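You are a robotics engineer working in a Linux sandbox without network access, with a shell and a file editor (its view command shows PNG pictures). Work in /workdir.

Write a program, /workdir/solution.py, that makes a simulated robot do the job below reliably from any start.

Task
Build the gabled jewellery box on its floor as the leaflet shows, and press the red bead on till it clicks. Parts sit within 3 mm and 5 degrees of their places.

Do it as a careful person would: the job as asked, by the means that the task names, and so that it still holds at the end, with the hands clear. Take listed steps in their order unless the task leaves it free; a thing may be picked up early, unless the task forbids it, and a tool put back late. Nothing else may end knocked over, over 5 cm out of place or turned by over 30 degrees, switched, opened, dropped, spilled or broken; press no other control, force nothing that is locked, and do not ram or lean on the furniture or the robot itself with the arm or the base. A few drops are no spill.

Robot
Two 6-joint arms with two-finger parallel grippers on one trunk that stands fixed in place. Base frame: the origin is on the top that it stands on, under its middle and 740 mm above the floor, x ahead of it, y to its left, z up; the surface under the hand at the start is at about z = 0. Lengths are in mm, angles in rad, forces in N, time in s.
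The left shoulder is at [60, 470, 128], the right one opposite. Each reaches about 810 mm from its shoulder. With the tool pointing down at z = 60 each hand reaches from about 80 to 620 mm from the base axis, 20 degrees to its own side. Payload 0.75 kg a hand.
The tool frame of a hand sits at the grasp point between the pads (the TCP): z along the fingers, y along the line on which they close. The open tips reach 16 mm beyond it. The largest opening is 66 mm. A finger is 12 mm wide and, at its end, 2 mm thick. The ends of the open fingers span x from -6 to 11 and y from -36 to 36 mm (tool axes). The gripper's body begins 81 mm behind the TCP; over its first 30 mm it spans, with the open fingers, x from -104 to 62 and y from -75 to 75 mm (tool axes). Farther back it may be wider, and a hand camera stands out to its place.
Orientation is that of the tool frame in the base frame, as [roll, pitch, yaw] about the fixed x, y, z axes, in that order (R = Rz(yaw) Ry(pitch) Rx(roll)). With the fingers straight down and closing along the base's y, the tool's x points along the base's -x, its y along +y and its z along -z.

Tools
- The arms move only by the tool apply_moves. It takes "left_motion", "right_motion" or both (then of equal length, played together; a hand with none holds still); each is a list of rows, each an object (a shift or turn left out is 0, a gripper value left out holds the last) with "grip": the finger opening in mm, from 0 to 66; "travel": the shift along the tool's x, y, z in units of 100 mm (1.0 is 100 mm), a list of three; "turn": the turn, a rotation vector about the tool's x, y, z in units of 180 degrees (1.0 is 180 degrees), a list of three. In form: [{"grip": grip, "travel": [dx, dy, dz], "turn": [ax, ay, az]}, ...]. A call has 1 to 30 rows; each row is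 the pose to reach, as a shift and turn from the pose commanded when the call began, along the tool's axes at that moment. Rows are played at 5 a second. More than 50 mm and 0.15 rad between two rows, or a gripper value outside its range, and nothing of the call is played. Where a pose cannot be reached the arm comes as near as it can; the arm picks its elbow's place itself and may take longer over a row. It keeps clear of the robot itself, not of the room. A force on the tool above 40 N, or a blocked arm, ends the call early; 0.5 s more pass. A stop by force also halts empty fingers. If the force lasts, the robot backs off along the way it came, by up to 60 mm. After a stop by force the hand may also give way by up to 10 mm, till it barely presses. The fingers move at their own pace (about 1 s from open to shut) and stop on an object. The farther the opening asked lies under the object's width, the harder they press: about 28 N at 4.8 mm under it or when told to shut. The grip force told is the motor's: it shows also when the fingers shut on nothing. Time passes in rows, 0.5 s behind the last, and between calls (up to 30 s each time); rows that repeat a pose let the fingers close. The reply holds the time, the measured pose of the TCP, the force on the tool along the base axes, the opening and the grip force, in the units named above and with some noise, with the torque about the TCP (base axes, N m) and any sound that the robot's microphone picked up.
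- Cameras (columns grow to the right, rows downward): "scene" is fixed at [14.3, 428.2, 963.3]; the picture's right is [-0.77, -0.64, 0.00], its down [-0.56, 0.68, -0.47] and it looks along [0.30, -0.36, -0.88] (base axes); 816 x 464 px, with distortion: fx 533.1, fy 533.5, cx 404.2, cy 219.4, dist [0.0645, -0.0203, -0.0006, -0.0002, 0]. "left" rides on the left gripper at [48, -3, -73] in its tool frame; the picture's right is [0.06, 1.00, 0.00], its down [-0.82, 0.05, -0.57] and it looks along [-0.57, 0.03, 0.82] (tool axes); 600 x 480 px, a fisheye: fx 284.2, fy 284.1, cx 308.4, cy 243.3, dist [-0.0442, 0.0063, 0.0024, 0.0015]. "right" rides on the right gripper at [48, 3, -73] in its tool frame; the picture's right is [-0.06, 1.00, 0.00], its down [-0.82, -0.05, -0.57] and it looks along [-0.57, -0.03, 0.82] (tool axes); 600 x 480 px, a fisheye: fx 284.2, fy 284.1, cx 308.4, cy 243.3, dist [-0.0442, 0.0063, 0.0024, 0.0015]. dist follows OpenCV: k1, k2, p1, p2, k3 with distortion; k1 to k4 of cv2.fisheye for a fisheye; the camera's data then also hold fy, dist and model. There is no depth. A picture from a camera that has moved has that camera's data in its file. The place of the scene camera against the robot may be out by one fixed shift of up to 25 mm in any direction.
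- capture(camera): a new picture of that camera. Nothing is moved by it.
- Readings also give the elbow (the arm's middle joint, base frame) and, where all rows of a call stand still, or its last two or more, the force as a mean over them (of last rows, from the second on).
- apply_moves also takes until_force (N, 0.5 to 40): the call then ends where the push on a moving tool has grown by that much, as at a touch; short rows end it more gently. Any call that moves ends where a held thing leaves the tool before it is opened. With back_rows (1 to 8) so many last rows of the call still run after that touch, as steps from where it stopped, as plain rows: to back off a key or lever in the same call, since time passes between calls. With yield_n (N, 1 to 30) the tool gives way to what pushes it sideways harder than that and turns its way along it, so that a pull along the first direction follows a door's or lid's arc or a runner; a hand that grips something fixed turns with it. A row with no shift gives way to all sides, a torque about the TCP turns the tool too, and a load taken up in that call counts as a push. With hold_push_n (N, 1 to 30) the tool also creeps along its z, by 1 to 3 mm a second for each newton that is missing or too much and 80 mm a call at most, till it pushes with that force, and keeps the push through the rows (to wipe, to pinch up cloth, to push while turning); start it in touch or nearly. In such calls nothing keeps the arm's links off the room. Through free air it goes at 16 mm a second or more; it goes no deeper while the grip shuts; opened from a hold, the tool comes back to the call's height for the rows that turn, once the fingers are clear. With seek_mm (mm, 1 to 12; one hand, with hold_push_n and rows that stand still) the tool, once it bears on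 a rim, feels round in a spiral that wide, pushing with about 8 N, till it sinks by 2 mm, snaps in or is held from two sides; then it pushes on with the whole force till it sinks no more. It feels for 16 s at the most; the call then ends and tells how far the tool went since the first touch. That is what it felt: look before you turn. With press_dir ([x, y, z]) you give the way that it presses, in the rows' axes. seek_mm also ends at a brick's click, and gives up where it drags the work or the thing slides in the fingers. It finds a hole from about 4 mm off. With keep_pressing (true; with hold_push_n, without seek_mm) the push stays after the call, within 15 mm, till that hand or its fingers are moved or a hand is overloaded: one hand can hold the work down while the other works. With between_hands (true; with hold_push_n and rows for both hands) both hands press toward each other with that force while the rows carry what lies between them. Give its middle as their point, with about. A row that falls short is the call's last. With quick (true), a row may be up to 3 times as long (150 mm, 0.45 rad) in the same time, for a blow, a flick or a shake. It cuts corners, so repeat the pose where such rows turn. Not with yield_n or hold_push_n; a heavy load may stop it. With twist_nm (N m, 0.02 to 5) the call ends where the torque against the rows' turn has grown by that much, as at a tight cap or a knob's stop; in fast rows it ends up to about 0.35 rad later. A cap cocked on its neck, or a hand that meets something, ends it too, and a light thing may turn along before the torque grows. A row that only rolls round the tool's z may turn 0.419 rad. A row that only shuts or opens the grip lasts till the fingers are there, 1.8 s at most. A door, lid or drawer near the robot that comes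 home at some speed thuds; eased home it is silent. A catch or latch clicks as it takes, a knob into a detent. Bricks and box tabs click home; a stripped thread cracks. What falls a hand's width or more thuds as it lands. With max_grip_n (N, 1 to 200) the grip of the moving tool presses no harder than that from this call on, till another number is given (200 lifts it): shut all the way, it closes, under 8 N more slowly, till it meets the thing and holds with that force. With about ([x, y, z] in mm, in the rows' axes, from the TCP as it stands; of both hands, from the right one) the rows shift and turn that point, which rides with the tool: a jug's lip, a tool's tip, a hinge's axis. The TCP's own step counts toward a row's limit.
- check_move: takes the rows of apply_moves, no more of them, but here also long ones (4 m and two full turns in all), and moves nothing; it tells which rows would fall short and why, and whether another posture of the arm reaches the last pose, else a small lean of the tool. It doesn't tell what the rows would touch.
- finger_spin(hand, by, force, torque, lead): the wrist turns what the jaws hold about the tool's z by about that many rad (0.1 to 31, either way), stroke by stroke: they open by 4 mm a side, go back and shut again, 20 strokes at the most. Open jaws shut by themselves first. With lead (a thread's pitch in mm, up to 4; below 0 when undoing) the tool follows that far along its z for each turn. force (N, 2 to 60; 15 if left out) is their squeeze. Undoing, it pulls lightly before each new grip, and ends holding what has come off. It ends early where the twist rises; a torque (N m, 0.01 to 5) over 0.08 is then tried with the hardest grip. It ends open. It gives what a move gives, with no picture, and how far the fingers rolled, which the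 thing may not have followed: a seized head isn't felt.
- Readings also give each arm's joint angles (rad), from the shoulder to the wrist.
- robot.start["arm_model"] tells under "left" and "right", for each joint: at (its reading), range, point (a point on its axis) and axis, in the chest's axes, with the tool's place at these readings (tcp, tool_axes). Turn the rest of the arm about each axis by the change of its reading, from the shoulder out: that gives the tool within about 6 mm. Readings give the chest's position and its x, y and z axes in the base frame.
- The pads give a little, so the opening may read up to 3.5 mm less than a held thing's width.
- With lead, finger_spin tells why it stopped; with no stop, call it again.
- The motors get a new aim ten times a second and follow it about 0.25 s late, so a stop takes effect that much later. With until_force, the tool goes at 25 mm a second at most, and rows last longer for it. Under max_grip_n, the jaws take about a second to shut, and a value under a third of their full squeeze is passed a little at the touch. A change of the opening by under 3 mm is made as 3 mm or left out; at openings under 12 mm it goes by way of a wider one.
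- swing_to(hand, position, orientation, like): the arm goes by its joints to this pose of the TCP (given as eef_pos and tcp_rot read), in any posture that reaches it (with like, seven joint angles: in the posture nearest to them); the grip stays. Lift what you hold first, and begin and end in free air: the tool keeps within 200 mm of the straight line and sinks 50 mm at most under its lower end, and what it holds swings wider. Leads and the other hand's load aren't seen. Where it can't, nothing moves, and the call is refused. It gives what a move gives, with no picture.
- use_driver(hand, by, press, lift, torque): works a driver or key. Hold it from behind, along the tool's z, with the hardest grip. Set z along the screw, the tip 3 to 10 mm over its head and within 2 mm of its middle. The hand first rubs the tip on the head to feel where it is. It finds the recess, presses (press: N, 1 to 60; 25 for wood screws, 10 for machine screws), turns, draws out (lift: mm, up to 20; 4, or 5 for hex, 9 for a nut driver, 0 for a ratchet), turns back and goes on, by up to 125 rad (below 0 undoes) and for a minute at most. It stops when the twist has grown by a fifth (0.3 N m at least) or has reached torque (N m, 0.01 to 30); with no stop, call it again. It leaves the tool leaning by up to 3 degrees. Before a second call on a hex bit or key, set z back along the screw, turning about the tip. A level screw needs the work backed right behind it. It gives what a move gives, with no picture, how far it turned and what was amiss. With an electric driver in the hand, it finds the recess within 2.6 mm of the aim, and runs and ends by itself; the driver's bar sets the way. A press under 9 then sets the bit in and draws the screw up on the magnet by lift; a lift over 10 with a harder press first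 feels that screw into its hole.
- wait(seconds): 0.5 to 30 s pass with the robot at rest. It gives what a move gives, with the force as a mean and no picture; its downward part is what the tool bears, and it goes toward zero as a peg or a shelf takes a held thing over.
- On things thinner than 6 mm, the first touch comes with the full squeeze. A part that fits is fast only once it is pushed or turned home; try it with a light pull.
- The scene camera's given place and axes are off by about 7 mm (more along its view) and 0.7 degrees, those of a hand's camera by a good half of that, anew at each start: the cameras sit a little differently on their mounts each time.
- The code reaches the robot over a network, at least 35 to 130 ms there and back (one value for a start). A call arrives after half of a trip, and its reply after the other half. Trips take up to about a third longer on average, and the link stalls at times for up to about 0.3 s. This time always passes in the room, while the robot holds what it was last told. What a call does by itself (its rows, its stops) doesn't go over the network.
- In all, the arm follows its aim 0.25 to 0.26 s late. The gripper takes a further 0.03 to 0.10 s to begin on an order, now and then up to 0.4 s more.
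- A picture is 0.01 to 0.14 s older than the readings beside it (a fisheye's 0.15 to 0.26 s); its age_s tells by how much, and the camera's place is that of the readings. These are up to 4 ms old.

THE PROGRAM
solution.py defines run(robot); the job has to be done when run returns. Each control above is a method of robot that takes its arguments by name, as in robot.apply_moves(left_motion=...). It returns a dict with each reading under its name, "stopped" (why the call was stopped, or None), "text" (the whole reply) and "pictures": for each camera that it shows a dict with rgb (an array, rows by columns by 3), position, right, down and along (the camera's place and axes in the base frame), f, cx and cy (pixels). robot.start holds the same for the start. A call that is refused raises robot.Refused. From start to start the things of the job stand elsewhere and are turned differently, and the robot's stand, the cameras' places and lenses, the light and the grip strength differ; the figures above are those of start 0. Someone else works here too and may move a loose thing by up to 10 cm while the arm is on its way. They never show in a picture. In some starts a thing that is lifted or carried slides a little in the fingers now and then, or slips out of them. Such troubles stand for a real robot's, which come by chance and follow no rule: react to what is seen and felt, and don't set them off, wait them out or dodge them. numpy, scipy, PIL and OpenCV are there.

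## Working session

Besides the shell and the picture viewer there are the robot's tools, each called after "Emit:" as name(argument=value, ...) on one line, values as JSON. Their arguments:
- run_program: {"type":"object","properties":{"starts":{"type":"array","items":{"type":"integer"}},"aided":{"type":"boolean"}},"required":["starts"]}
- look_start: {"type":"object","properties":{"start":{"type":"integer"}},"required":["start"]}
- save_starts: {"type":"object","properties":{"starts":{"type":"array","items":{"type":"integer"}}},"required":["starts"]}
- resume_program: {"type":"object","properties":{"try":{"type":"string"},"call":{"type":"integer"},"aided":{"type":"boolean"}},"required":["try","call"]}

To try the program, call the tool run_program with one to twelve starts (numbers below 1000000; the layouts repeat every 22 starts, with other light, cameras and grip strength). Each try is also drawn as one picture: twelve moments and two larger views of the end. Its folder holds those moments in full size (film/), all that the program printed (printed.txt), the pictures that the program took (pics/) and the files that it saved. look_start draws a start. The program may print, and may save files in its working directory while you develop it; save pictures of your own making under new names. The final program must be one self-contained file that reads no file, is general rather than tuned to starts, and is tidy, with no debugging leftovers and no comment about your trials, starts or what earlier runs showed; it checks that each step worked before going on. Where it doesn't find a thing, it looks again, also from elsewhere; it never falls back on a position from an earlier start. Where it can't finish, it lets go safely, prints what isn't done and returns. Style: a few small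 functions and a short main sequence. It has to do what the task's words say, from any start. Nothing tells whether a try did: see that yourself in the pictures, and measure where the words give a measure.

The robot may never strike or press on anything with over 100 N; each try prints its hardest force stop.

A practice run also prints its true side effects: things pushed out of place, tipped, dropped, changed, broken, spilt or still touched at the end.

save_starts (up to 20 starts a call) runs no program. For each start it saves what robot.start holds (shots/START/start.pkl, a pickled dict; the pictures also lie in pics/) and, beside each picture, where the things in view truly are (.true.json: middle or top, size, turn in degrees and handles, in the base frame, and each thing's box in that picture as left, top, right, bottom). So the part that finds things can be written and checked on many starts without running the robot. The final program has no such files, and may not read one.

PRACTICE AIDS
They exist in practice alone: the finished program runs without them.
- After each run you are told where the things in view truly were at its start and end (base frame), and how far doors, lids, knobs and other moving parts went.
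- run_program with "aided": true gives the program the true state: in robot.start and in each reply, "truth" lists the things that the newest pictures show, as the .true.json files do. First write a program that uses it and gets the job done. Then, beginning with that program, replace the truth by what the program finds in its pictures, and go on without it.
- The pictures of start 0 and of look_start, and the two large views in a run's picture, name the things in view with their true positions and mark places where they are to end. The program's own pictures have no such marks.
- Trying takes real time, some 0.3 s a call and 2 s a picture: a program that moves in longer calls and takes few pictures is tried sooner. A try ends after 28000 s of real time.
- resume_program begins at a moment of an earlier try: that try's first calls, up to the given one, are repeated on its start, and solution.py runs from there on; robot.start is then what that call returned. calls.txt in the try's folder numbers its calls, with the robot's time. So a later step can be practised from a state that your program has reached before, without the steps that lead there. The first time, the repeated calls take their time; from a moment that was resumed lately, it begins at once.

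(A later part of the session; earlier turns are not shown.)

View /workdir/my/a.png

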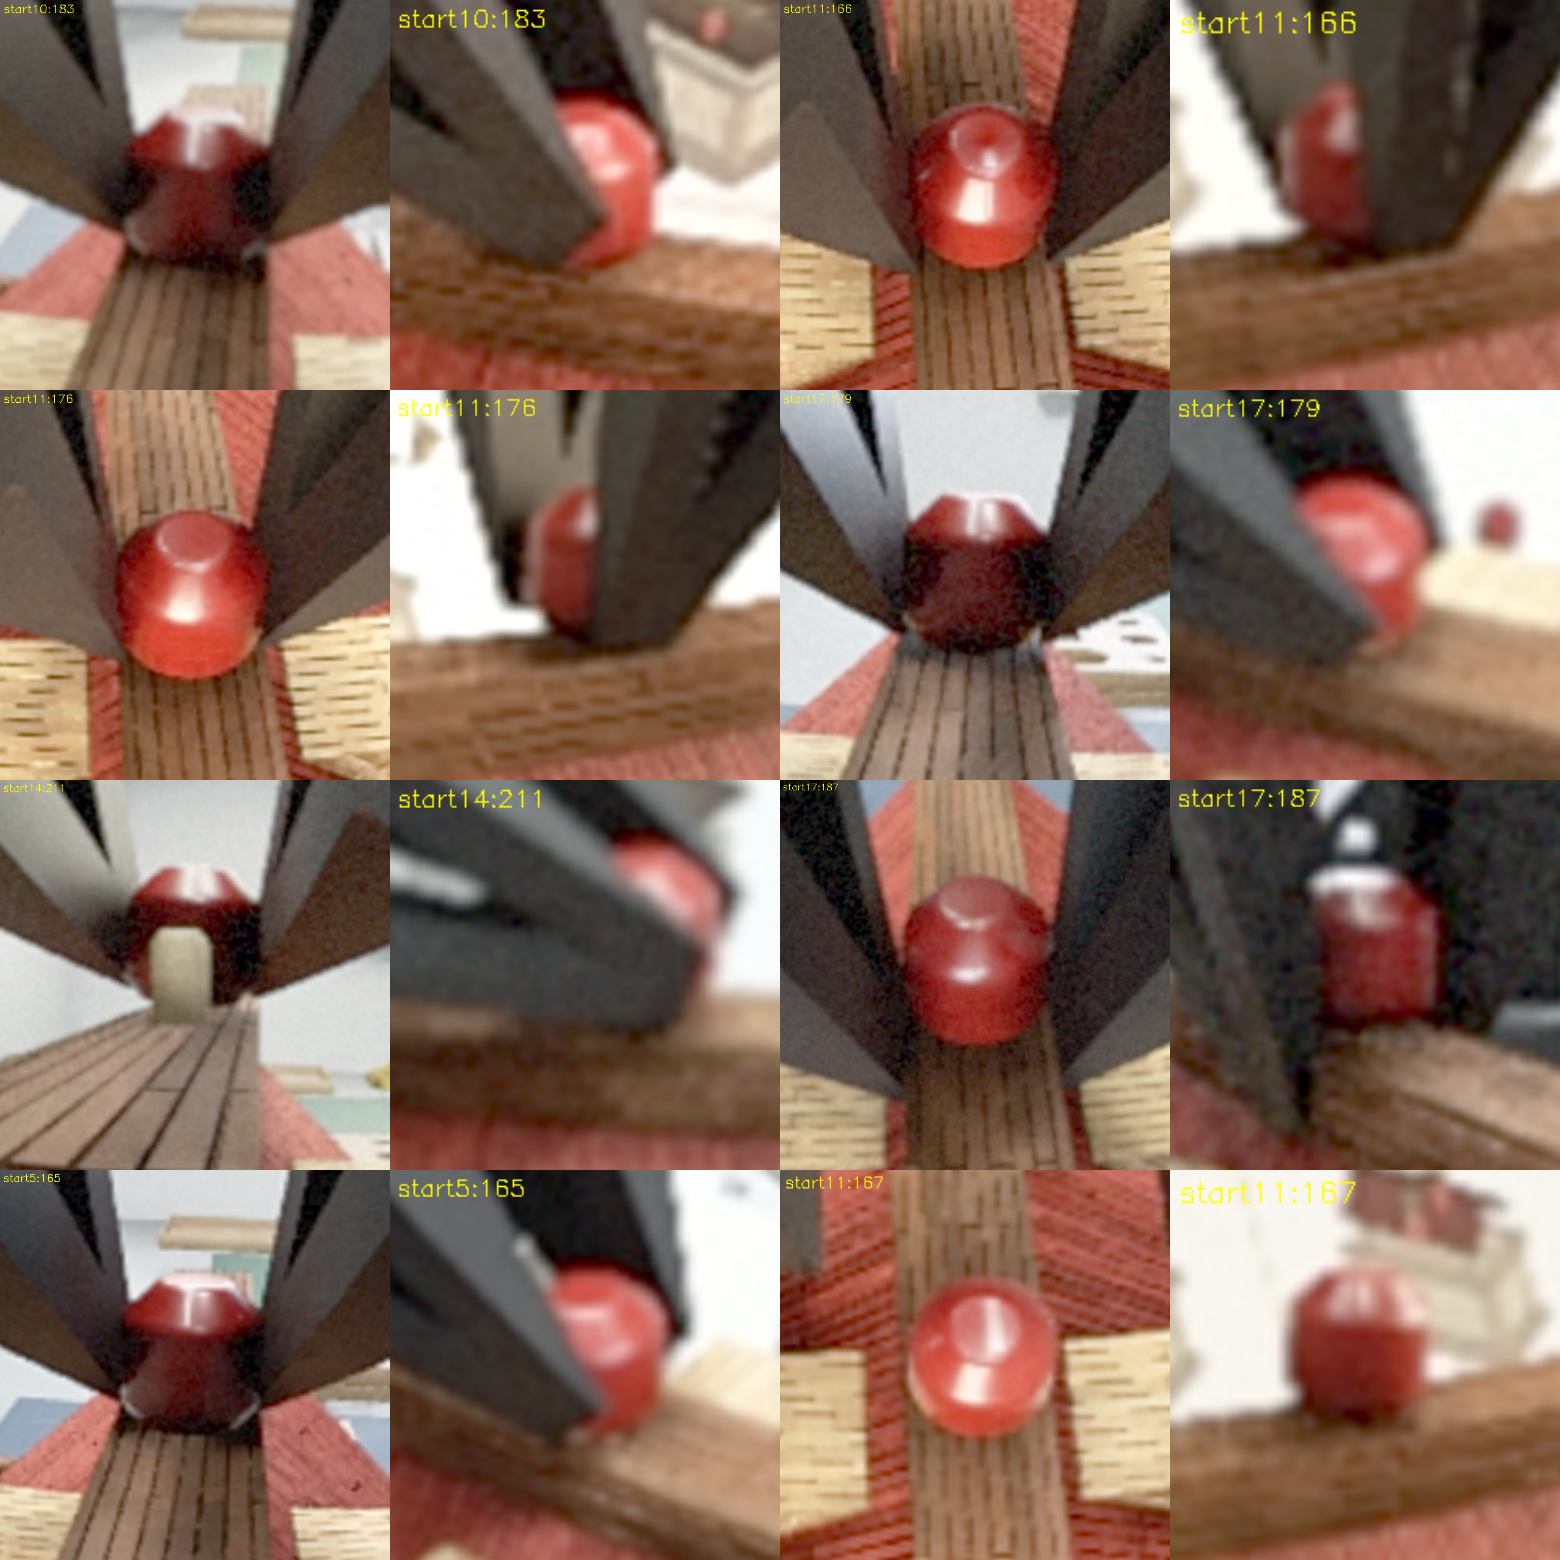

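```bash
cd /workdir && wc -l src/*.py && cat src/20_kit.py
```

```text
  207 src/10_geom.py
  214 src/20_kit.py
  385 src/30_vision.py
  241 src/40_arm.py
  426 src/50_plan.py
  515 src/60_work.py
   31 src/90_main.py
 2019 total
# ---------------------------------------------------------------- the kit

BOARD_TOP, FLOOR_TOP, FRAME_FOOT = 12., 28., 104.
BOARD_X, BOARD_Y = (-165, 135), (-420, 420)
CORNERS = [(i * 41., j * 80.) for j in SIGNS for i in (1, -1)]
HOLDERS = {'post': [(x, 382) for x in (-79, -21, 37, 95)],
           'long wall': [(-75, -205), (-133, -205)],
           'short wall': [(-75, -352), (-133, -352)],
           'gable': [(-5, -352), (70, -352)]}


def board_solids():
    solids = [('blue', block(BOARD_X, BOARD_Y, (0, BOARD_TOP))), ('brown', block(56, 95, (12, FLOOR_TOP)))]
    solids += [('dark', block(5, 5, (27, 28.02)) + [x, y, 0]) for x, y in CORNERS]
    for s in SIGNS:
        solids += [('pine', block((s * 56.5, s * 65.5), 66.5, (12, 20))),
                   ('pine', block(39.4, (s * 95.5, s * 104.5), (12, 20)))]
    sizes = {'post': (11, 11), 'long wall': (8.8, 60), 'short wall': (8.8, 28.4), 'gable': (8.8, 21.4)}
    for kind, places in HOLDERS.items():
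        solids += [('pine', block(*sizes[kind], (12, 23)) + [x, y, 0]) for x, y in places]
    return solids


def post_solids():
    """The origin lies under the shoulder; the grooves face -x and +y."""
    z = (0, 76)
    body = [block((-4, 8), (-8, 4), z), block((-8, -4), (-8, -3.25), z), block((3.25, 8), (4, 8), z),
            block((-8, -3.25), (3.25, 8), z)]
    return [('brown', corners) for corners in body] + [
        ('dark', block((-4.02, -3), 3.25, (0.1, 75.9))), ('dark', block(3.25, (3, 4.02), (0.1, 75.9))),
        ('pale', lathe((3, 76), (3, 82), (2, 83))),
        ('pale', join(block(4.4, 4.4, (-10, 0)), block(3.4, 3.4, (-11,))))]


def frame_solids():
    solids = [('brown', block(57, 95, (0, 8))), ('pale', block(8, 59, (8, 24)))]
    solids += [('dark', block(4, 4, (7, 8.02)) + [x, y, 0]) for x, y in CORNERS]
    for s in SIGNS:
        solids += [('brown', block((s * 57, s * 51.7), 95, (8, 14.6))),
                   ('dark', block(16, (s * 59, s * 65), (7, 8.02))),
                   ('pale', block(12, (s * 65, s * 71), (8, 17)))]
        solids += [('brown', block((s * 51.7, s * 42), (e * 89, e * 95), (8, 14.6))) for e in SIGNS]
    return solids


def wall_solids(half):
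    return [('pale', block(2.5, half, (0, 75)))] + [('band', block(2.52, half - 0.1, z)) for z in ((0.1, 5.5), (69.7, 74.9))]


def gable_solids():
    """The origin lies under the shoulder."""
    def plate(half, eave):
        return np.array([(s * half, y, z) for s in SIGNS for y, z in
                         [(43.5, 0), (43.5, eave), (3, 40.5 + eave), (-3, 40.5 + eave), (-43.5, eave), (-43.5, 0)]])
    return [('band', plate(2.5, 4.2)), ('pale', plate(2.52, 0.2)),
            ('pale', lathe((2.45, 44), (2.45, 57.3), (1.8, 58.3))), ('pale', block(2.5, 15, (-6.7, 0)))]


def panel_solids():
    """The eave, and the dormer's window, lie toward -x."""
    dormer = np.array([(x, y, z) for y in (-11, 11) for x, z in [(-17, 5), (22.7, 5), (2.9, 25)]])
    window = np.array([(x + d, y, x + 22.3) for x in (-12, -2) for y in (-6, 6) for d in (0, 1)])
    return [('red', block(31, 88, (0, 5))), ('pale', dormer), ('dark', window)]


def insert_solids():
    solids = [('felt', block(36, 70, (0.1, 3))), ('brown', block(3.5, 66.7, (3, 52)))]
    for s in SIGNS:
        solids += [('pale', block((s * 37, s * 33.2), 70.5, (0, 26))),
                   ('pale', block(33.2, (s * 70.5, s * 66.7), (0, 26)))]
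    return solids


def beam_solids():
    return [('brown', block(8.5, 88, (0, 10.6))), ('ivory', lathe((2.5, 10.6), (2.5, 20), (1.8, 21)))] + [
        ('dark', block(3, 3, (-0.02, 10.62)) + [0, s * 62, 0]) for s in SIGNS]


def bead_solids():
    """The glossy top shows glare rather than its colour."""
    return [('ruby', lathe((5.3, 0), (7.9, 2.4), (7.9, 11), (4.6, 15), sides=24)), ('glare', lathe((4.6, 15), (3.8, 16))),
            ('sheen', lathe((5.2, -0.01), (5.2, 0.1))), ('dark', lathe((2.9, -0.02), (2.9, 1)))]


SHAPES = {'board': Shape(board_solids(), 4), 'post': Shape(post_solids()), 'frame': Shape(frame_solids()),
          'long wall': Shape(wall_solids(75)), 'short wall': Shape(wall_solids(36)),
          'gable': Shape(gable_solids()), 'panel': Shape(panel_solids()), 'insert': Shape(insert_solids()),
          'beam': Shape(beam_solids()), 'bead': Shape(bead_solids(), 1.5),
          'leaflet': Shape([('paper', join(block((155, 280), (-230, 260), (0,)), block((263, 280), (-230, 260), (270,))))], 9)}
UNDERSIDES = {'post': [X, -X, Y, -Y], 'long wall': [X], 'short wall': [X], 'gable': [X], 'insert': [-Z, X, Y],
              'frame': [-Z, Z], 'panel': [-Z, (0.58, 0, 0.81), (-0.51, 0, 0.86)], 'beam': [-Z, X, Z], 'bead': [-Z, X, Z, (0.77, 0, 0.64)]}
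QUARTERS = pose(turn(Z, np.arange(0, 360, 90)))
TWINS = {'panel': QUARTERS[2:3], 'beam': [pose(turn(Y, 180), 10.6 * Z)],
         'short wall': [pose(turn(X, 90), (0, 37.5, 37.5))],
         'post': [*QUARTERS[1:], *pose(turn(X, 180), 76 * Z) @ QUARTERS]}
STEADY = ('insert', 'frame', 'panel', 'beam', 'bead')
PLATES = ('long wall', 'short wall', 'gable')


def attitudes(kind):
    """Turns that leave a part lying steadily on a level top."""
    return [Rotation.align_vectors([-Z], [down])[0].as_matrix() for down in UNDERSIDES[kind]]


def at(x, y, z, degrees=0):
    return pose(turn(Z, degrees), (x, y, z))


def new_part(kind, T):
    return Part(kind, SHAPES[kind], T)


def ground(points):
    """Height of the table, the board or the floor under points."""
    x, y = points[..., 0], points[..., 1]
    on_board = (BOARD_X[0] < x) & (x < BOARD_X[1]) & (BOARD_Y[0] < y) & (y < BOARD_Y[1])
    return np.where((abs(x) < 56) & (abs(y) < 95), FLOOR_TOP, BOARD_TOP * on_board)


def standing_parts():
    """The board, the leaflet, and the parts that stand in the board's holders."""
    heights = {'post': 24, 'long wall': 12, 'short wall': 12, 'gable': 18.7}
    held = [new_part(kind, at(x, y, heights[kind])) for kind, places in HOLDERS.items() for x, y in places]
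    return [new_part('board', pose()), new_part('leaflet', pose())] + held


# ---------------------------------------------------------------- the gripper

FINGER = Shape([('ignored', join(block((-3.5, 8), (0, 3), (16,)), block((-23, 33), (2.5, 28), (-58,)))),
                ('ignored', block((-24, 33), (2.5, 36), (-85, -58)))], 4)
PALM = Shape([('ignored', block((-30, 32), 72, (-120, -81))), ('ignored', block((-104, -30), 26, (-135, -81))),
              ('ignored', block((32, 62), 11, (-100, -76))), ('ignored', block(32, 32, (-230, -120)))], 8)


def hand_parts(tool, gap):
    return [Part('robot', FINGER, tool @ pose(np.diag([1., s, 1.]), (0, s * gap / 2, 0))) for s in SIGNS] + [
        Part('robot', PALM, tool)]


# ---------------------------------------------------------------- the leaflet

SEATS = {'post': [(0, 0, 78)], 'frame': [(0, -62, 8), (0, 62, 8)], 'gable': [(0, 0, 58)], 'beam': [(0, 0, 21)]}
PLAY = {'post': (0.4, 0.4, 0.2, 0.003, 0.003, 0.03), 'frame': (1, 1, 0.3, 0.004, 0.004, 0.012),
        'gable': (0.8, 0.8, 0.3, 0.005, 0.02, 0.015), 'beam': (1.5, 1.5, 1, 0.01, 0.04, 0.02)}
FITS = {'post': (4, -11, 1, 6), 'long wall': (75, 0, 0.6, 0), 'short wall': (36, 0, 0.6, 0), 'insert': (70, 0, 0.9, 0),
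        'frame': (80, 0, 0.9, 5), 'gable': (15, -6.7, 0.8, 6), 'panel': (88, 0, 1, 0), 'beam': (62, 0, 0.7, 5),
        'bead': (3, 0, 0.8, 5)}


class Step:
    """One part's place. It enters from depth above it, between or onto the parts of the supporting steps."""

    def __init__(self, kind, T, depth, supports=(), turns=(0, 180)):
        self.kind, self.depth, self.supports, self.part, self.seat = kind, depth, supports, None, None
        self.goals = np.array([T @ at(0, 0, 0, degrees) for degrees in turns])
        if kind.endswith('wall'):
            self.goals = np.vstack([self.goals, self.goals @ pose(turn(X, 180), 75 * Z)])
        half, level, self.slack, self.stir = FITS[kind]
        self.foot = apply(T, np.array([(0, s * half, level) for s in SIGNS]))
        self.efforts = self.searches = self.misfits = 0

    def props(self):
        """The supporting parts, each with its pose at rest and the spread of that pose."""
        return {step.part: (step.seat, PLAY[step.kind]) for step in self.supports}

    def misses(self, part, T):
        """The ways from the two ends of a part's foot to where they lie in pose T."""
        foot = apply(inv(self.nearest_goal(T)), self.foot)
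        return apply(T, foot) - apply(part.T, foot)

    def offset(self):
        """The level shift and turn by which the supports' seats lie off their places."""
        if not self.supports:
            return pose()
        seats = [(np.array(SEATS[step.kind], float), step) for step in self.supports]
        wanted = np.vstack([apply(step.nearest_goal(step.part.T), points) for points, step in seats]) @ [1, 1j, 0]
        found = np.vstack([apply(step.part.T, points) for points, step in seats]) @ [1, 1j, 0]
        angle = np.angle(np.vdot(wanted - wanted.mean(), found - found.mean()))
        shift = found.mean() - wanted.mean() * np.exp(1j * angle)
        return at(shift.real, shift.imag, 0, np.degrees(angle))

    def nearest_goal(self, T):
        return self.goals[gap_between(T, self.goals)[1].argmin()]

    def goals_for(self, part):
        return self.nearest_goal(part.T)[None] if self.has_entered(part) else self.goals

    def place(self, part):
        """Where a part belongs on the supports as they stand."""
        return self.offset() @ self.nearest_goal(part.T)

    def is_over(self, part, aside, above):
        """Whether a part is no farther than this from its way in, and no higher than this over the entry."""
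        misses = self.misses(part, self.place(part))
        upright = gap_between(part.T, self.place(part))[1] < 20
        return upright and norm(misses[:, :2], axis=1).max() < aside and -misses[:, 2].min() < self.depth + above

    def has_entered(self, part):
        return self.is_over(part, 4, -2.2)


def instructions():
    posts = [Step('post', at(x, y, FLOOR_TOP, degrees), 11, turns=[0])
             for (x, y), degrees in zip(CORNERS, (0, -90, 90, 180))]
    walls = [Step('long wall', at(x, 0, FLOOR_TOP), 76, posts[k::2]) for k, x in enumerate((41, -41))]
    walls += [Step('short wall', at(0, y, FLOOR_TOP, 90), 76, posts[k:k + 2]) for k, y in ((2, 80), (0, -80))]
    insert = Step('insert', at(0, 0, FLOOR_TOP), 83, posts)
    frame = Step('frame', at(0, 0, FRAME_FOOT), 8, posts)
    gables = [Step('gable', at(0, y, FRAME_FOOT + 8, 90), 17, [frame]) for y in (62, -62)]
    slope = pose(turn(Y, -45), (-25.3, 0, FRAME_FOOT + 29.9))
    panels = [Step('panel', at(0, 0, 0, degrees) @ slope, 8, [frame], [0]) for degrees in (180, 0)]
    beam = Step('beam', at(0, 0, FRAME_FOOT + 55.9), 9.5, gables)
    bead = Step('bead', at(0, 0, FRAME_FOOT + 66.4), 10.5, [beam], range(0, 360, 30))
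    return posts + walls + [insert, frame] + gables + panels + [beam, bead]
```

```bash
cd /workdir && cat src/60_work.py | sed -n 1,420p
```

```text
# ---------------------------------------------------------------- the workshop

PARK = ((250, 480, 270), 0, 0)
SURVEY = [((280, 260, 270), -60, -15), ((280, 300, 200), 40, 0), ((310, 130, 200), -90, 15), ((230, 60, 210), -10, 25),
          ((370, 340, 190), -150, 5), ((370, 100, 190), -75, 45), ((210, 280, 190), 15, 35)]
COUNTS = {'frame': 1, 'insert': 1, 'panel': 2, 'long wall': 2, 'short wall': 2, 'gable': 2, 'beam': 1, 'post': 4, 'bead': 1}
HELD_STILL = (1, 0.7, 1, 0.01, 0.02, 0.01)
HELD = (2, 0.7, 2, 0.02, 0.08, 0.02)
LOOSELY_HELD = (4, 1, 4, 0.03, 0.15, 0.03)
IN_AIR = (3, 3, 3, 0.04, 0.04, 0.04)
AT_REST = (4, 4, 1.5, 0.03, 0.03, 0.08)
TRIALS = (0, 0, 0.7, -0.7, 0, 1.3, -1.3, 0.7, -0.7, 0, 2, -2)
SURE, EMPTY = 0.4, 1.5


class Lost(Trouble):
    """A part is not where it was thought to be."""

    def __init__(self, part, what='is not where it was'):
        super().__init__(f'the {part.kind} {what}')
        self.part = part


class Workshop:
    """The two arms and what is known of the parts."""

    def __init__(self, robot):
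        self.arms = [Arm(robot, 'left'), Arm(robot, 'right')]
        self.parts = standing_parts()
        self.fixed, self.unsure, self.strays = self.parts[:2], set(), set()

    def holder(self):
        return next((arm for arm in self.arms if arm.load), None)

    def other(self, arm):
        return self.arms[arm is self.arms[0]]

    def without(self, part):
        return [each for each in self.parts if each is not part]

    # ------------------------------------------------------------ getting about

    def posture(self, arm, place, azimuth, tilt):
        """Joint angles for a pose that is given for the left arm in the robot's base frame."""
        T = pose(pointing(azimuth * arm.sign, tilt), np.multiply(place, (1, arm.sign, 1)))
        return solve_chain(inv(arm.shoulder) @ T)

    def room(self, arm):
        return Room(arm, self.without(arm.load), self.other(arm), [self.other(arm).q])

    def bulk(self, arm):
        return carried_points(arm.gap, arm.load, arm.grasp)

    def route(self, arm, q):
        return self.room(arm).route(q, self.bulk(arm))

    def travel(self, arm, q):
        route = self.route(arm, q)
        if route is None:
            raise Trouble(f'no clear way for the {arm.side} arm')
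        for q in route:
            arm.swing(q)
        if arm.load:
            arm.load.T = arm.tool() @ inv(arm.grasp)

    def park(self, arm):
        q = self.posture(arm, *PARK)
        if np.abs(q - arm.q).max() > 0.1:
            self.travel(arm, q)

    # ------------------------------------------------------------ looking

    def look(self, *arms):
        reply = arms[0].rest()
        for arm in self.arms:
            arm.read(reply)
            if arm.load:
                arm.load.T = arm.tool() @ inv(arm.grasp)
        return [arm.look(self.other(arm)) for arm in arms]

    def sight_kit(self, arm):
        """Lets an arm learn from one picture of the kit; gives the view if it has."""
        view, = self.look(arm)
        view.spread = np.repeat((60, 0.1) if len(arm.sightings) < 4 else (5, 0.02), 3)
        locate_camera(view, self.parts, 40 if len(arm.sightings) < 2 else 4)
        if view.match < SURE:
            return []
        arm.learn(view)
        view.expected, view.spread = view.T, np.repeat((0.3, 0.001), 3)
        return [view]

    def calibrate(self):
        """Lets each arm look at the kit from all sides, and learn from it where its hand truly is."""
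        views = []
        for arm in self.arms[::-1]:
            arm.swing(self.posture(arm, *PARK))
        for arm in self.arms:
            for k, (place, azimuth, tilt) in enumerate(SURVEY * 2):
                if len(arm.sightings) < len(SURVEY):
                    with contextlib.suppress(Trouble):
                        arm.swing(self.posture(arm, place + 25 * Z * (k // len(SURVEY)), azimuth, tilt))
                        views += self.sight_kit(arm)
            arm.swing(self.posture(arm, *PARK))
            if len(arm.sightings) < 4:
                raise Trouble(f'the {arm.side} camera does not find the kit')
        return views

    def survey(self):
        """Views of the whole table from both hands, from somewhat other places each time."""
        views = []
        for arm in self.arms:
            self.park(self.other(arm))
            arm.grip(66)
            for place, azimuth, tilt in SURVEY:
                q = self.posture(arm, place + RANDOM.uniform(-25, 25, 3) + 30 * Z, azimuth + RANDOM.uniform(-15, 15), tilt)
                if arm.strain(q) < np.inf and self.room(arm).clearance_at(q, hand_points(66)) > 25 and self.route(arm, q):
                    self.travel(arm, q)
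                    views += self.look(arm)
            self.park(arm)
        fit(views, self.parts, reaches=(5, 3), trusted=self.fixed)
        return views

    def missing(self):
        return [kind for kind, count in COUNTS.items() for _ in range(count - sum(p.kind == kind for p in self.parts))]

    def revise(self, part, views):
        """Follows a loose part that has shifted a little, and forgets a part that the views do not show."""
        others, trial = self.without(part), new_part(part.kind, part.T)
        views = best_views(views, part, others, 3)
        quality, = fit(views, others + [trial], {trial: (own_frame(part), AT_REST)}, (8, 5, 3))
        if part in self.fixed:
            if quality < 0.5 * SURE and Evidence(views, others).gain(part) < -300:
                self.fixed.remove(part)
                self.parts.remove(part)
        elif quality < 0.6 * SURE:
            self.parts.remove(part)
        elif quality > SURE and max(gap_between(part.T, trial.T)) > 3:
            part.T = trial.T

    def find_missing(self, views):
        """Checks the known parts against the views, and searches for all that are missing."""
        for part in self.parts[2:]:
            self.revise(part, views)
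        evidence = Evidence(views, self.parts)
        for kind in self.missing():
            part, quality = search(kind, evidence, TABLE)
            if quality > 0.6 * SURE:
                self.parts.append(part)
                self.unsure.add(part)
                if kind not in STEADY or part.T[2, 2] < 0.9:
                    self.strays.add(part)
                evidence.add(part)

    def face(self, arm, room, target, points, parts, others):
        """Brings an arm's camera to a good viewpoint."""
        for q in viewpoints(arm, room, target, points, parts, others):
            if self.route(arm, q):
                return self.travel(arm, q)
        raise Trouble('no place to look from')

    def views_of(self, part):
        """Close views of a part from three sides."""
        arm, views = min(self.arms, key=lambda arm: norm(arm.root()[:3, 3] - part.middle())), []
        self.park(self.other(arm))
        arm.grip(66)
        for _ in range(3):
            self.face(arm, self.room(arm), part.middle(), thinned(part.points(), 10), self.parts, [v.T[:3, 3] for v in views])
            views += self.look(arm)
        fit(views, self.parts, reaches=(5, 3), trusted=self.fixed)
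        return views

    def inspect(self, part):
        """Finds a loose part anew from near by."""
        evidence = Evidence(self.views_of(part), self.without(part))
        found, quality = search(part.kind, evidence, NEARBY + part.middle())
        if quality < 0.8 * SURE:
            raise Lost(part)
        if norm(found.middle() - part.middle()) < 12:
            self.unsure.discard(part)
        part.T = found.T

    def locate(self, part, views, frame, spread, props={}):
        """Fits a part that lies near where it was thought to be, with its props; searches wider if that fails."""
        expected, fits = part.T, [(0.6 * SURE, {each: each.T for each in [part, *props]})]
        for wide in (False, True):
            if wide:
                part.T = Evidence(views, self.without(part)).climb(part.shape, frame, expected, 3 * np.array(spread))
            free = {part: (part.T @ inv(expected) @ frame, spread)}
            for each, (seat, play) in props.items():
                each.T, free[each] = seat, (seat, play)
            quality = fit(views, self.parts, free, (12, 8, 5, 3)[wide:], self.fixed)[0]
            fits.append((quality - 0.4 * SURE * wide, {each: each.T for each in free}))
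            if quality > SURE:
                break
        quality, poses = max(fits, key=lambda tried: tried[0])
        for each, T in poses.items():
            each.T = T
        if poses is fits[0][1]:
            raise Lost(part)
        return quality

    def measure(self, arm, step=None, spread=HELD):
        """Finds, with both cameras, how the part lies in the fingers and where the step's supports stand."""
        views = self.look(arm, self.other(arm))
        self.locate(arm.load, views, arm.tool() @ pose(p=PAD), spread, step.props() if step else {})
        arm.grasp = inv(arm.load.T) @ arm.tool()
        return views

    def watch(self, arm, part, T, lowest, supports):
        """Brings the other arm's camera to where it sees the part go in at pose T."""
        watcher, there = self.other(arm), new_part(part.kind, T)
        hands = hand_parts(T @ arm.grasp, arm.gap)
        points = np.vstack([thinned(each.points(), 12) for each in [there, *supports]])
        target = there.middle() - 0.25 * np.ptp(there.points()[:, 2]) * Z
        room = Room(watcher, self.parts, arm, arm.joints(between(arm.tool(), lowest @ arm.grasp, [0, 0.5, 1])))
        eye = (T @ arm.grasp @ arm.mount)[:3, 3]
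        self.face(watcher, room, target, points, self.without(part) + [there] + hands, [eye])

    def examine(self, arm, step):
        """Finds anew how a part lies in the fingers, with the other hand's camera brought near."""
        part, watcher = arm.load, self.other(arm)
        self.park(watcher)
        watcher.grip(66)
        if not step.is_over(part, 4, 0):
            places = meeting_places(self.room(arm), part, arm.grasp, 40)[0]
            self.travel(arm, arm.joints(places[0] @ arm.grasp))
        self.face(watcher, self.room(watcher), part.middle(), thinned(part.points(), 10), self.parts + arm.hand(), [arm.camera()[:3, 3]])
        views = self.measure(arm, spread=LOOSELY_HELD)
        part.T = likeliest_twin(part, Evidence(views, self.without(part)).gain).T
        arm.grasp = inv(part.T) @ arm.tool()
        self.unsure.discard(part)

    # ------------------------------------------------------------ handling

    def reach_for(self, plan):
        """Brings the open fingers to a part, after a look whether that still lies where it did; gives the way back."""
        arm, part, grasp = plan.arm, plan.part, plan.grasp
        planned = part.T
        way = -(planned @ grasp.start)[:3, 2] if self.holder() else way_out(planned @ grasp.start)
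        arm.grip(grasp.opening)
        self.travel(arm, arm.joints(shifted(planned @ grasp.start, LIFT * way)))
        self.locate(part, self.look(arm), own_frame(part), IN_AIR if self.holder() else AT_REST)
        if np.greater(gap_between(planned, part.T), 8).any():
            raise Trouble(f'the {part.kind} has moved')
        T = part.T @ grasp.start
        arm.slide(shifted(T, 14 * way))
        arm.slide(T, -3 * Z * (plan.purpose == 'drag' or headroom(T, grasp.opening) < 2))
        if gap_between(arm.tool(), T)[0] > 6:
            arm.back_off(LIFT * way)
            raise Lost(part)
        return way

    def take(self, plan, step):
        """Takes a part from where it lies, or out of the other hand."""
        arm, part, grasp, giver = plan.arm, plan.part, plan.grasp, self.holder()
        self.park(arm if giver else self.other(arm))
        if giver:
            self.travel(giver, giver.joints(plan.meeting @ giver.grasp))
        way, askew = self.reach_for(plan), grasp.opening == SCOOP
        arm.grip(0)
        if not max(grasp.width - 4.5, EMPTY) < arm.gap < grasp.width + 2 + 12 * askew:
            arm.grip(grasp.opening)
            arm.back_off(LIFT * way)
            raise Lost(part)
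        x = untwist(inv(part.T @ grasp.start @ pose(p=PAD)) @ arm.tool() @ pose(p=PAD)) * [1, 0, 1, 0, 1, 0]
        arm.load, arm.grasp = part, grasp.held @ pose(p=PAD) @ twist(x) @ pose(p=-PAD)
        arm.opening, arm.setbacks = grasp.width + SLACK, 0
        if giver:
            giver.load = None
            giver.grip(giver.opening)
            giver.back_off(-LIFT * giver.tool()[:3, 2])
        elif not step.has_entered(part):
            arm.back_off((LIFT + 30 * askew) * Z)

    def drag(self, plan):
        """Slides a lying plate under two fingertips."""
        arm, part = plan.arm, plan.part
        self.park(self.other(arm))
        self.reach_for(plan)
        self.unsure.add(part)
        start, part.T = part.T, plan.goal
        arm.slide(plan.goal @ plan.grasp.held, 3 * unit((plan.goal @ plan.grasp.held - start @ plan.grasp.held)[:3, 3]) - 4 * Z)
        arm.slide(arm.tool())
        arm.back_off(LIFT * Z)

    def release(self, arm):
        part, arm.load = arm.load, None
        part.T = arm.tool() @ inv(arm.grasp)
        self.unsure.add(part)
        arm.grip(arm.opening)
        arm.back_off(LIFT * way_out(arm.tool()))

    def put_down(self, plan):
        arm, part = plan.arm, plan.part
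        self.park(self.other(arm))
        self.travel(arm, arm.joints(shifted(plan.goal @ arm.grasp, LIFT * Z)))
        with contextlib.suppress(Lost):
            self.measure(arm)
        arm.slide(shifted(plan.goal @ arm.grasp, 12 * Z))
        arm.slide(shifted(plan.goal @ arm.grasp, -1 * Z))
        self.release(arm)
        with contextlib.suppress(Lost):
            self.locate(part, self.look(arm), own_frame(part), AT_REST)
            self.unsure.discard(part)

    def put_aside(self, arm):
        """Puts the held part down where there is room, or else on what lies under it."""
        room = self.room(arm)
        plan = direct_plan([holding(room)], resting_places(arm.load, room), purpose='put down')
        if plan:
            return self.put_down(plan)
        points = apply(arm.tool(), self.bulk(arm))
        arm.back_off(min((surface(self.without(arm.load), points) - points[:, 2]).max() + 2, 0) * Z)
        self.release(arm)

    # ------------------------------------------------------------ putting in

    def line_up(self, arm, step, entry, aside):
        """Brings the held part to just over its way in."""
        for k in range(10):
            goal = shifted(entry() @ pose(p=aside * X), 3.5 * Z - 0.3 * arm.outward())
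            if np.abs(step.misses(arm.load, goal)[:, :2]).max() > 3.5:
                goal = shifted(goal, 7 * Z)
            misses = step.misses(arm.load, goal)
            miss, slack = misses.mean(0), step.slack * (1 + k / 8)
            straight = gap_between(arm.load.T, goal)[1] < 1 + k / 8 and np.ptp(misses, axis=0).max() < 2 * slack
            if straight and np.abs(misses[:, :2]).max() < slack and abs(miss[2]) < 2.5:
                return
            share = 0.7 if norm(miss) < 3 else 1
            arm.come_down(arm.aim_along(share * miss) if straight else arm.aim_for(between(arm.load.T, goal, share) @ arm.grasp))
            self.measure(arm, step, HELD_STILL)

    def enter(self, arm, step, entry, aside):
        """Tries once to get the held part started in its place; comes up again if it does not go."""
        self.line_up(arm, step, entry, aside)
        free = arm.aim
        arm.sink((step.misses(arm.load, entry())[:, 2].mean() - 5) * Z)
        for k in range(4):
            self.measure(arm, step)
            misses = step.misses(arm.load, entry())
            if misses[:, 2].min() > 2.2:
                return True
            if step.stir and k < 3:
                arm.stir(misses.mean(0) * [1, 1, 0] - 0.7 * arm.outward() - 0.5 * Z, step.stir)
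            elif k == 0 and misses[:, 2].min() > 0.8:
                arm.sink(-3 * Z)
            else:
                break
        arm.come_down(free)
        self.measure(arm, step)
        return False

    def put_in(self, plan, step):
        arm, part = plan.arm, plan.part

        def entry():
            return shifted(step.offset() @ plan.goal, step.depth * Z)

        self.park(self.other(arm))
        entered, arm.clicked = step.has_entered(part), False
        if not entered:
            self.travel(arm, arm.joints(shifted(entry(), HOVER * Z) @ arm.grasp))
        self.watch(arm, part, part.T if entered else shifted(entry(), 4 * Z), plan.goal, step.props())
        self.measure(arm, step)
        if not entered:
            arm.come_down(arm.aim_for(shifted(entry(), 14 * Z) @ arm.grasp))
            self.measure(arm, step, HELD_STILL)
        goal = step.place(part)
        if not entered and not any(self.enter(arm, step, entry, aside) for aside in TRIALS):
            raise Trouble(f'the {step.kind} does not go in')
        (self.press if step.kind == 'bead' else self.lower)(arm, step, goal)
        self.release(arm)
        if step.kind == 'bead' and arm.clicked:
            return self.tick_off(step, part)
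        with contextlib.suppress(Lost):
            self.check(step, part, self.look(arm, self.other(arm)))

    def press(self, arm, step, goal):
        """Bears straight down on the held part, harder and harder, till it clicks."""
        for force in (6, 10, 14, 18, 22, 25, 28, 30, 32):
            arm.bear(force)
            if arm.clicked and force > 12:
                break
        arm.bear(8)
        arm.bear(2)
        with contextlib.suppress(Lost):
            self.measure(arm, step)

    def lower(self, arm, step, goal):
        """Lets a part that has entered down to its seat in stages, and eases it on where it sticks."""
        stuck, stride = 0, 8
        while stuck < 3:
            miss, free = step.misses(arm.load, goal).mean(0), arm.aim
            if miss[2] > -1.3:
                break
            way = np.r_[0.7 * miss[:2], max(miss[2] - 1.5, -stride)]
            arm.sink(way)
            with contextlib.suppress(Lost):
                self.measure(arm, step)
            left = step.misses(arm.load, goal).mean(0)
            stride = 16
            if left[2] - miss[2] < -0.35 * way[2] and left[2] < -1.3:
                stuck, stride = stuck + 1, 6
                if way[2] < -8:
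                    arm.play([(free + arm.aim) / 2])
                arm.stir(left * [1, 1, 0], 4)
                with contextlib.suppress(Lost):
                    self.measure(arm, step)

    def check(self, step, part, views):
        """Takes a step as done if the views show its part seated, but a bead that has not clicked only after more tries."""
        goal = step.place(part)
        part.T = shifted(goal, max(part.T[2, 3] - goal[2, 3] - 3, 0) * Z)
        self.locate(part, views, own_frame(part), (2, 2, 3, 0.03, 0.03, 0.05), step.props())
        distance, degrees = gap_between(part.T, step.place(part))
        if max(distance / 2.4, degrees / 4) > 1 + step.misfits / 20 or (step.kind == 'bead' and step.misfits < 4):
            step.misfits += 1
            return
```

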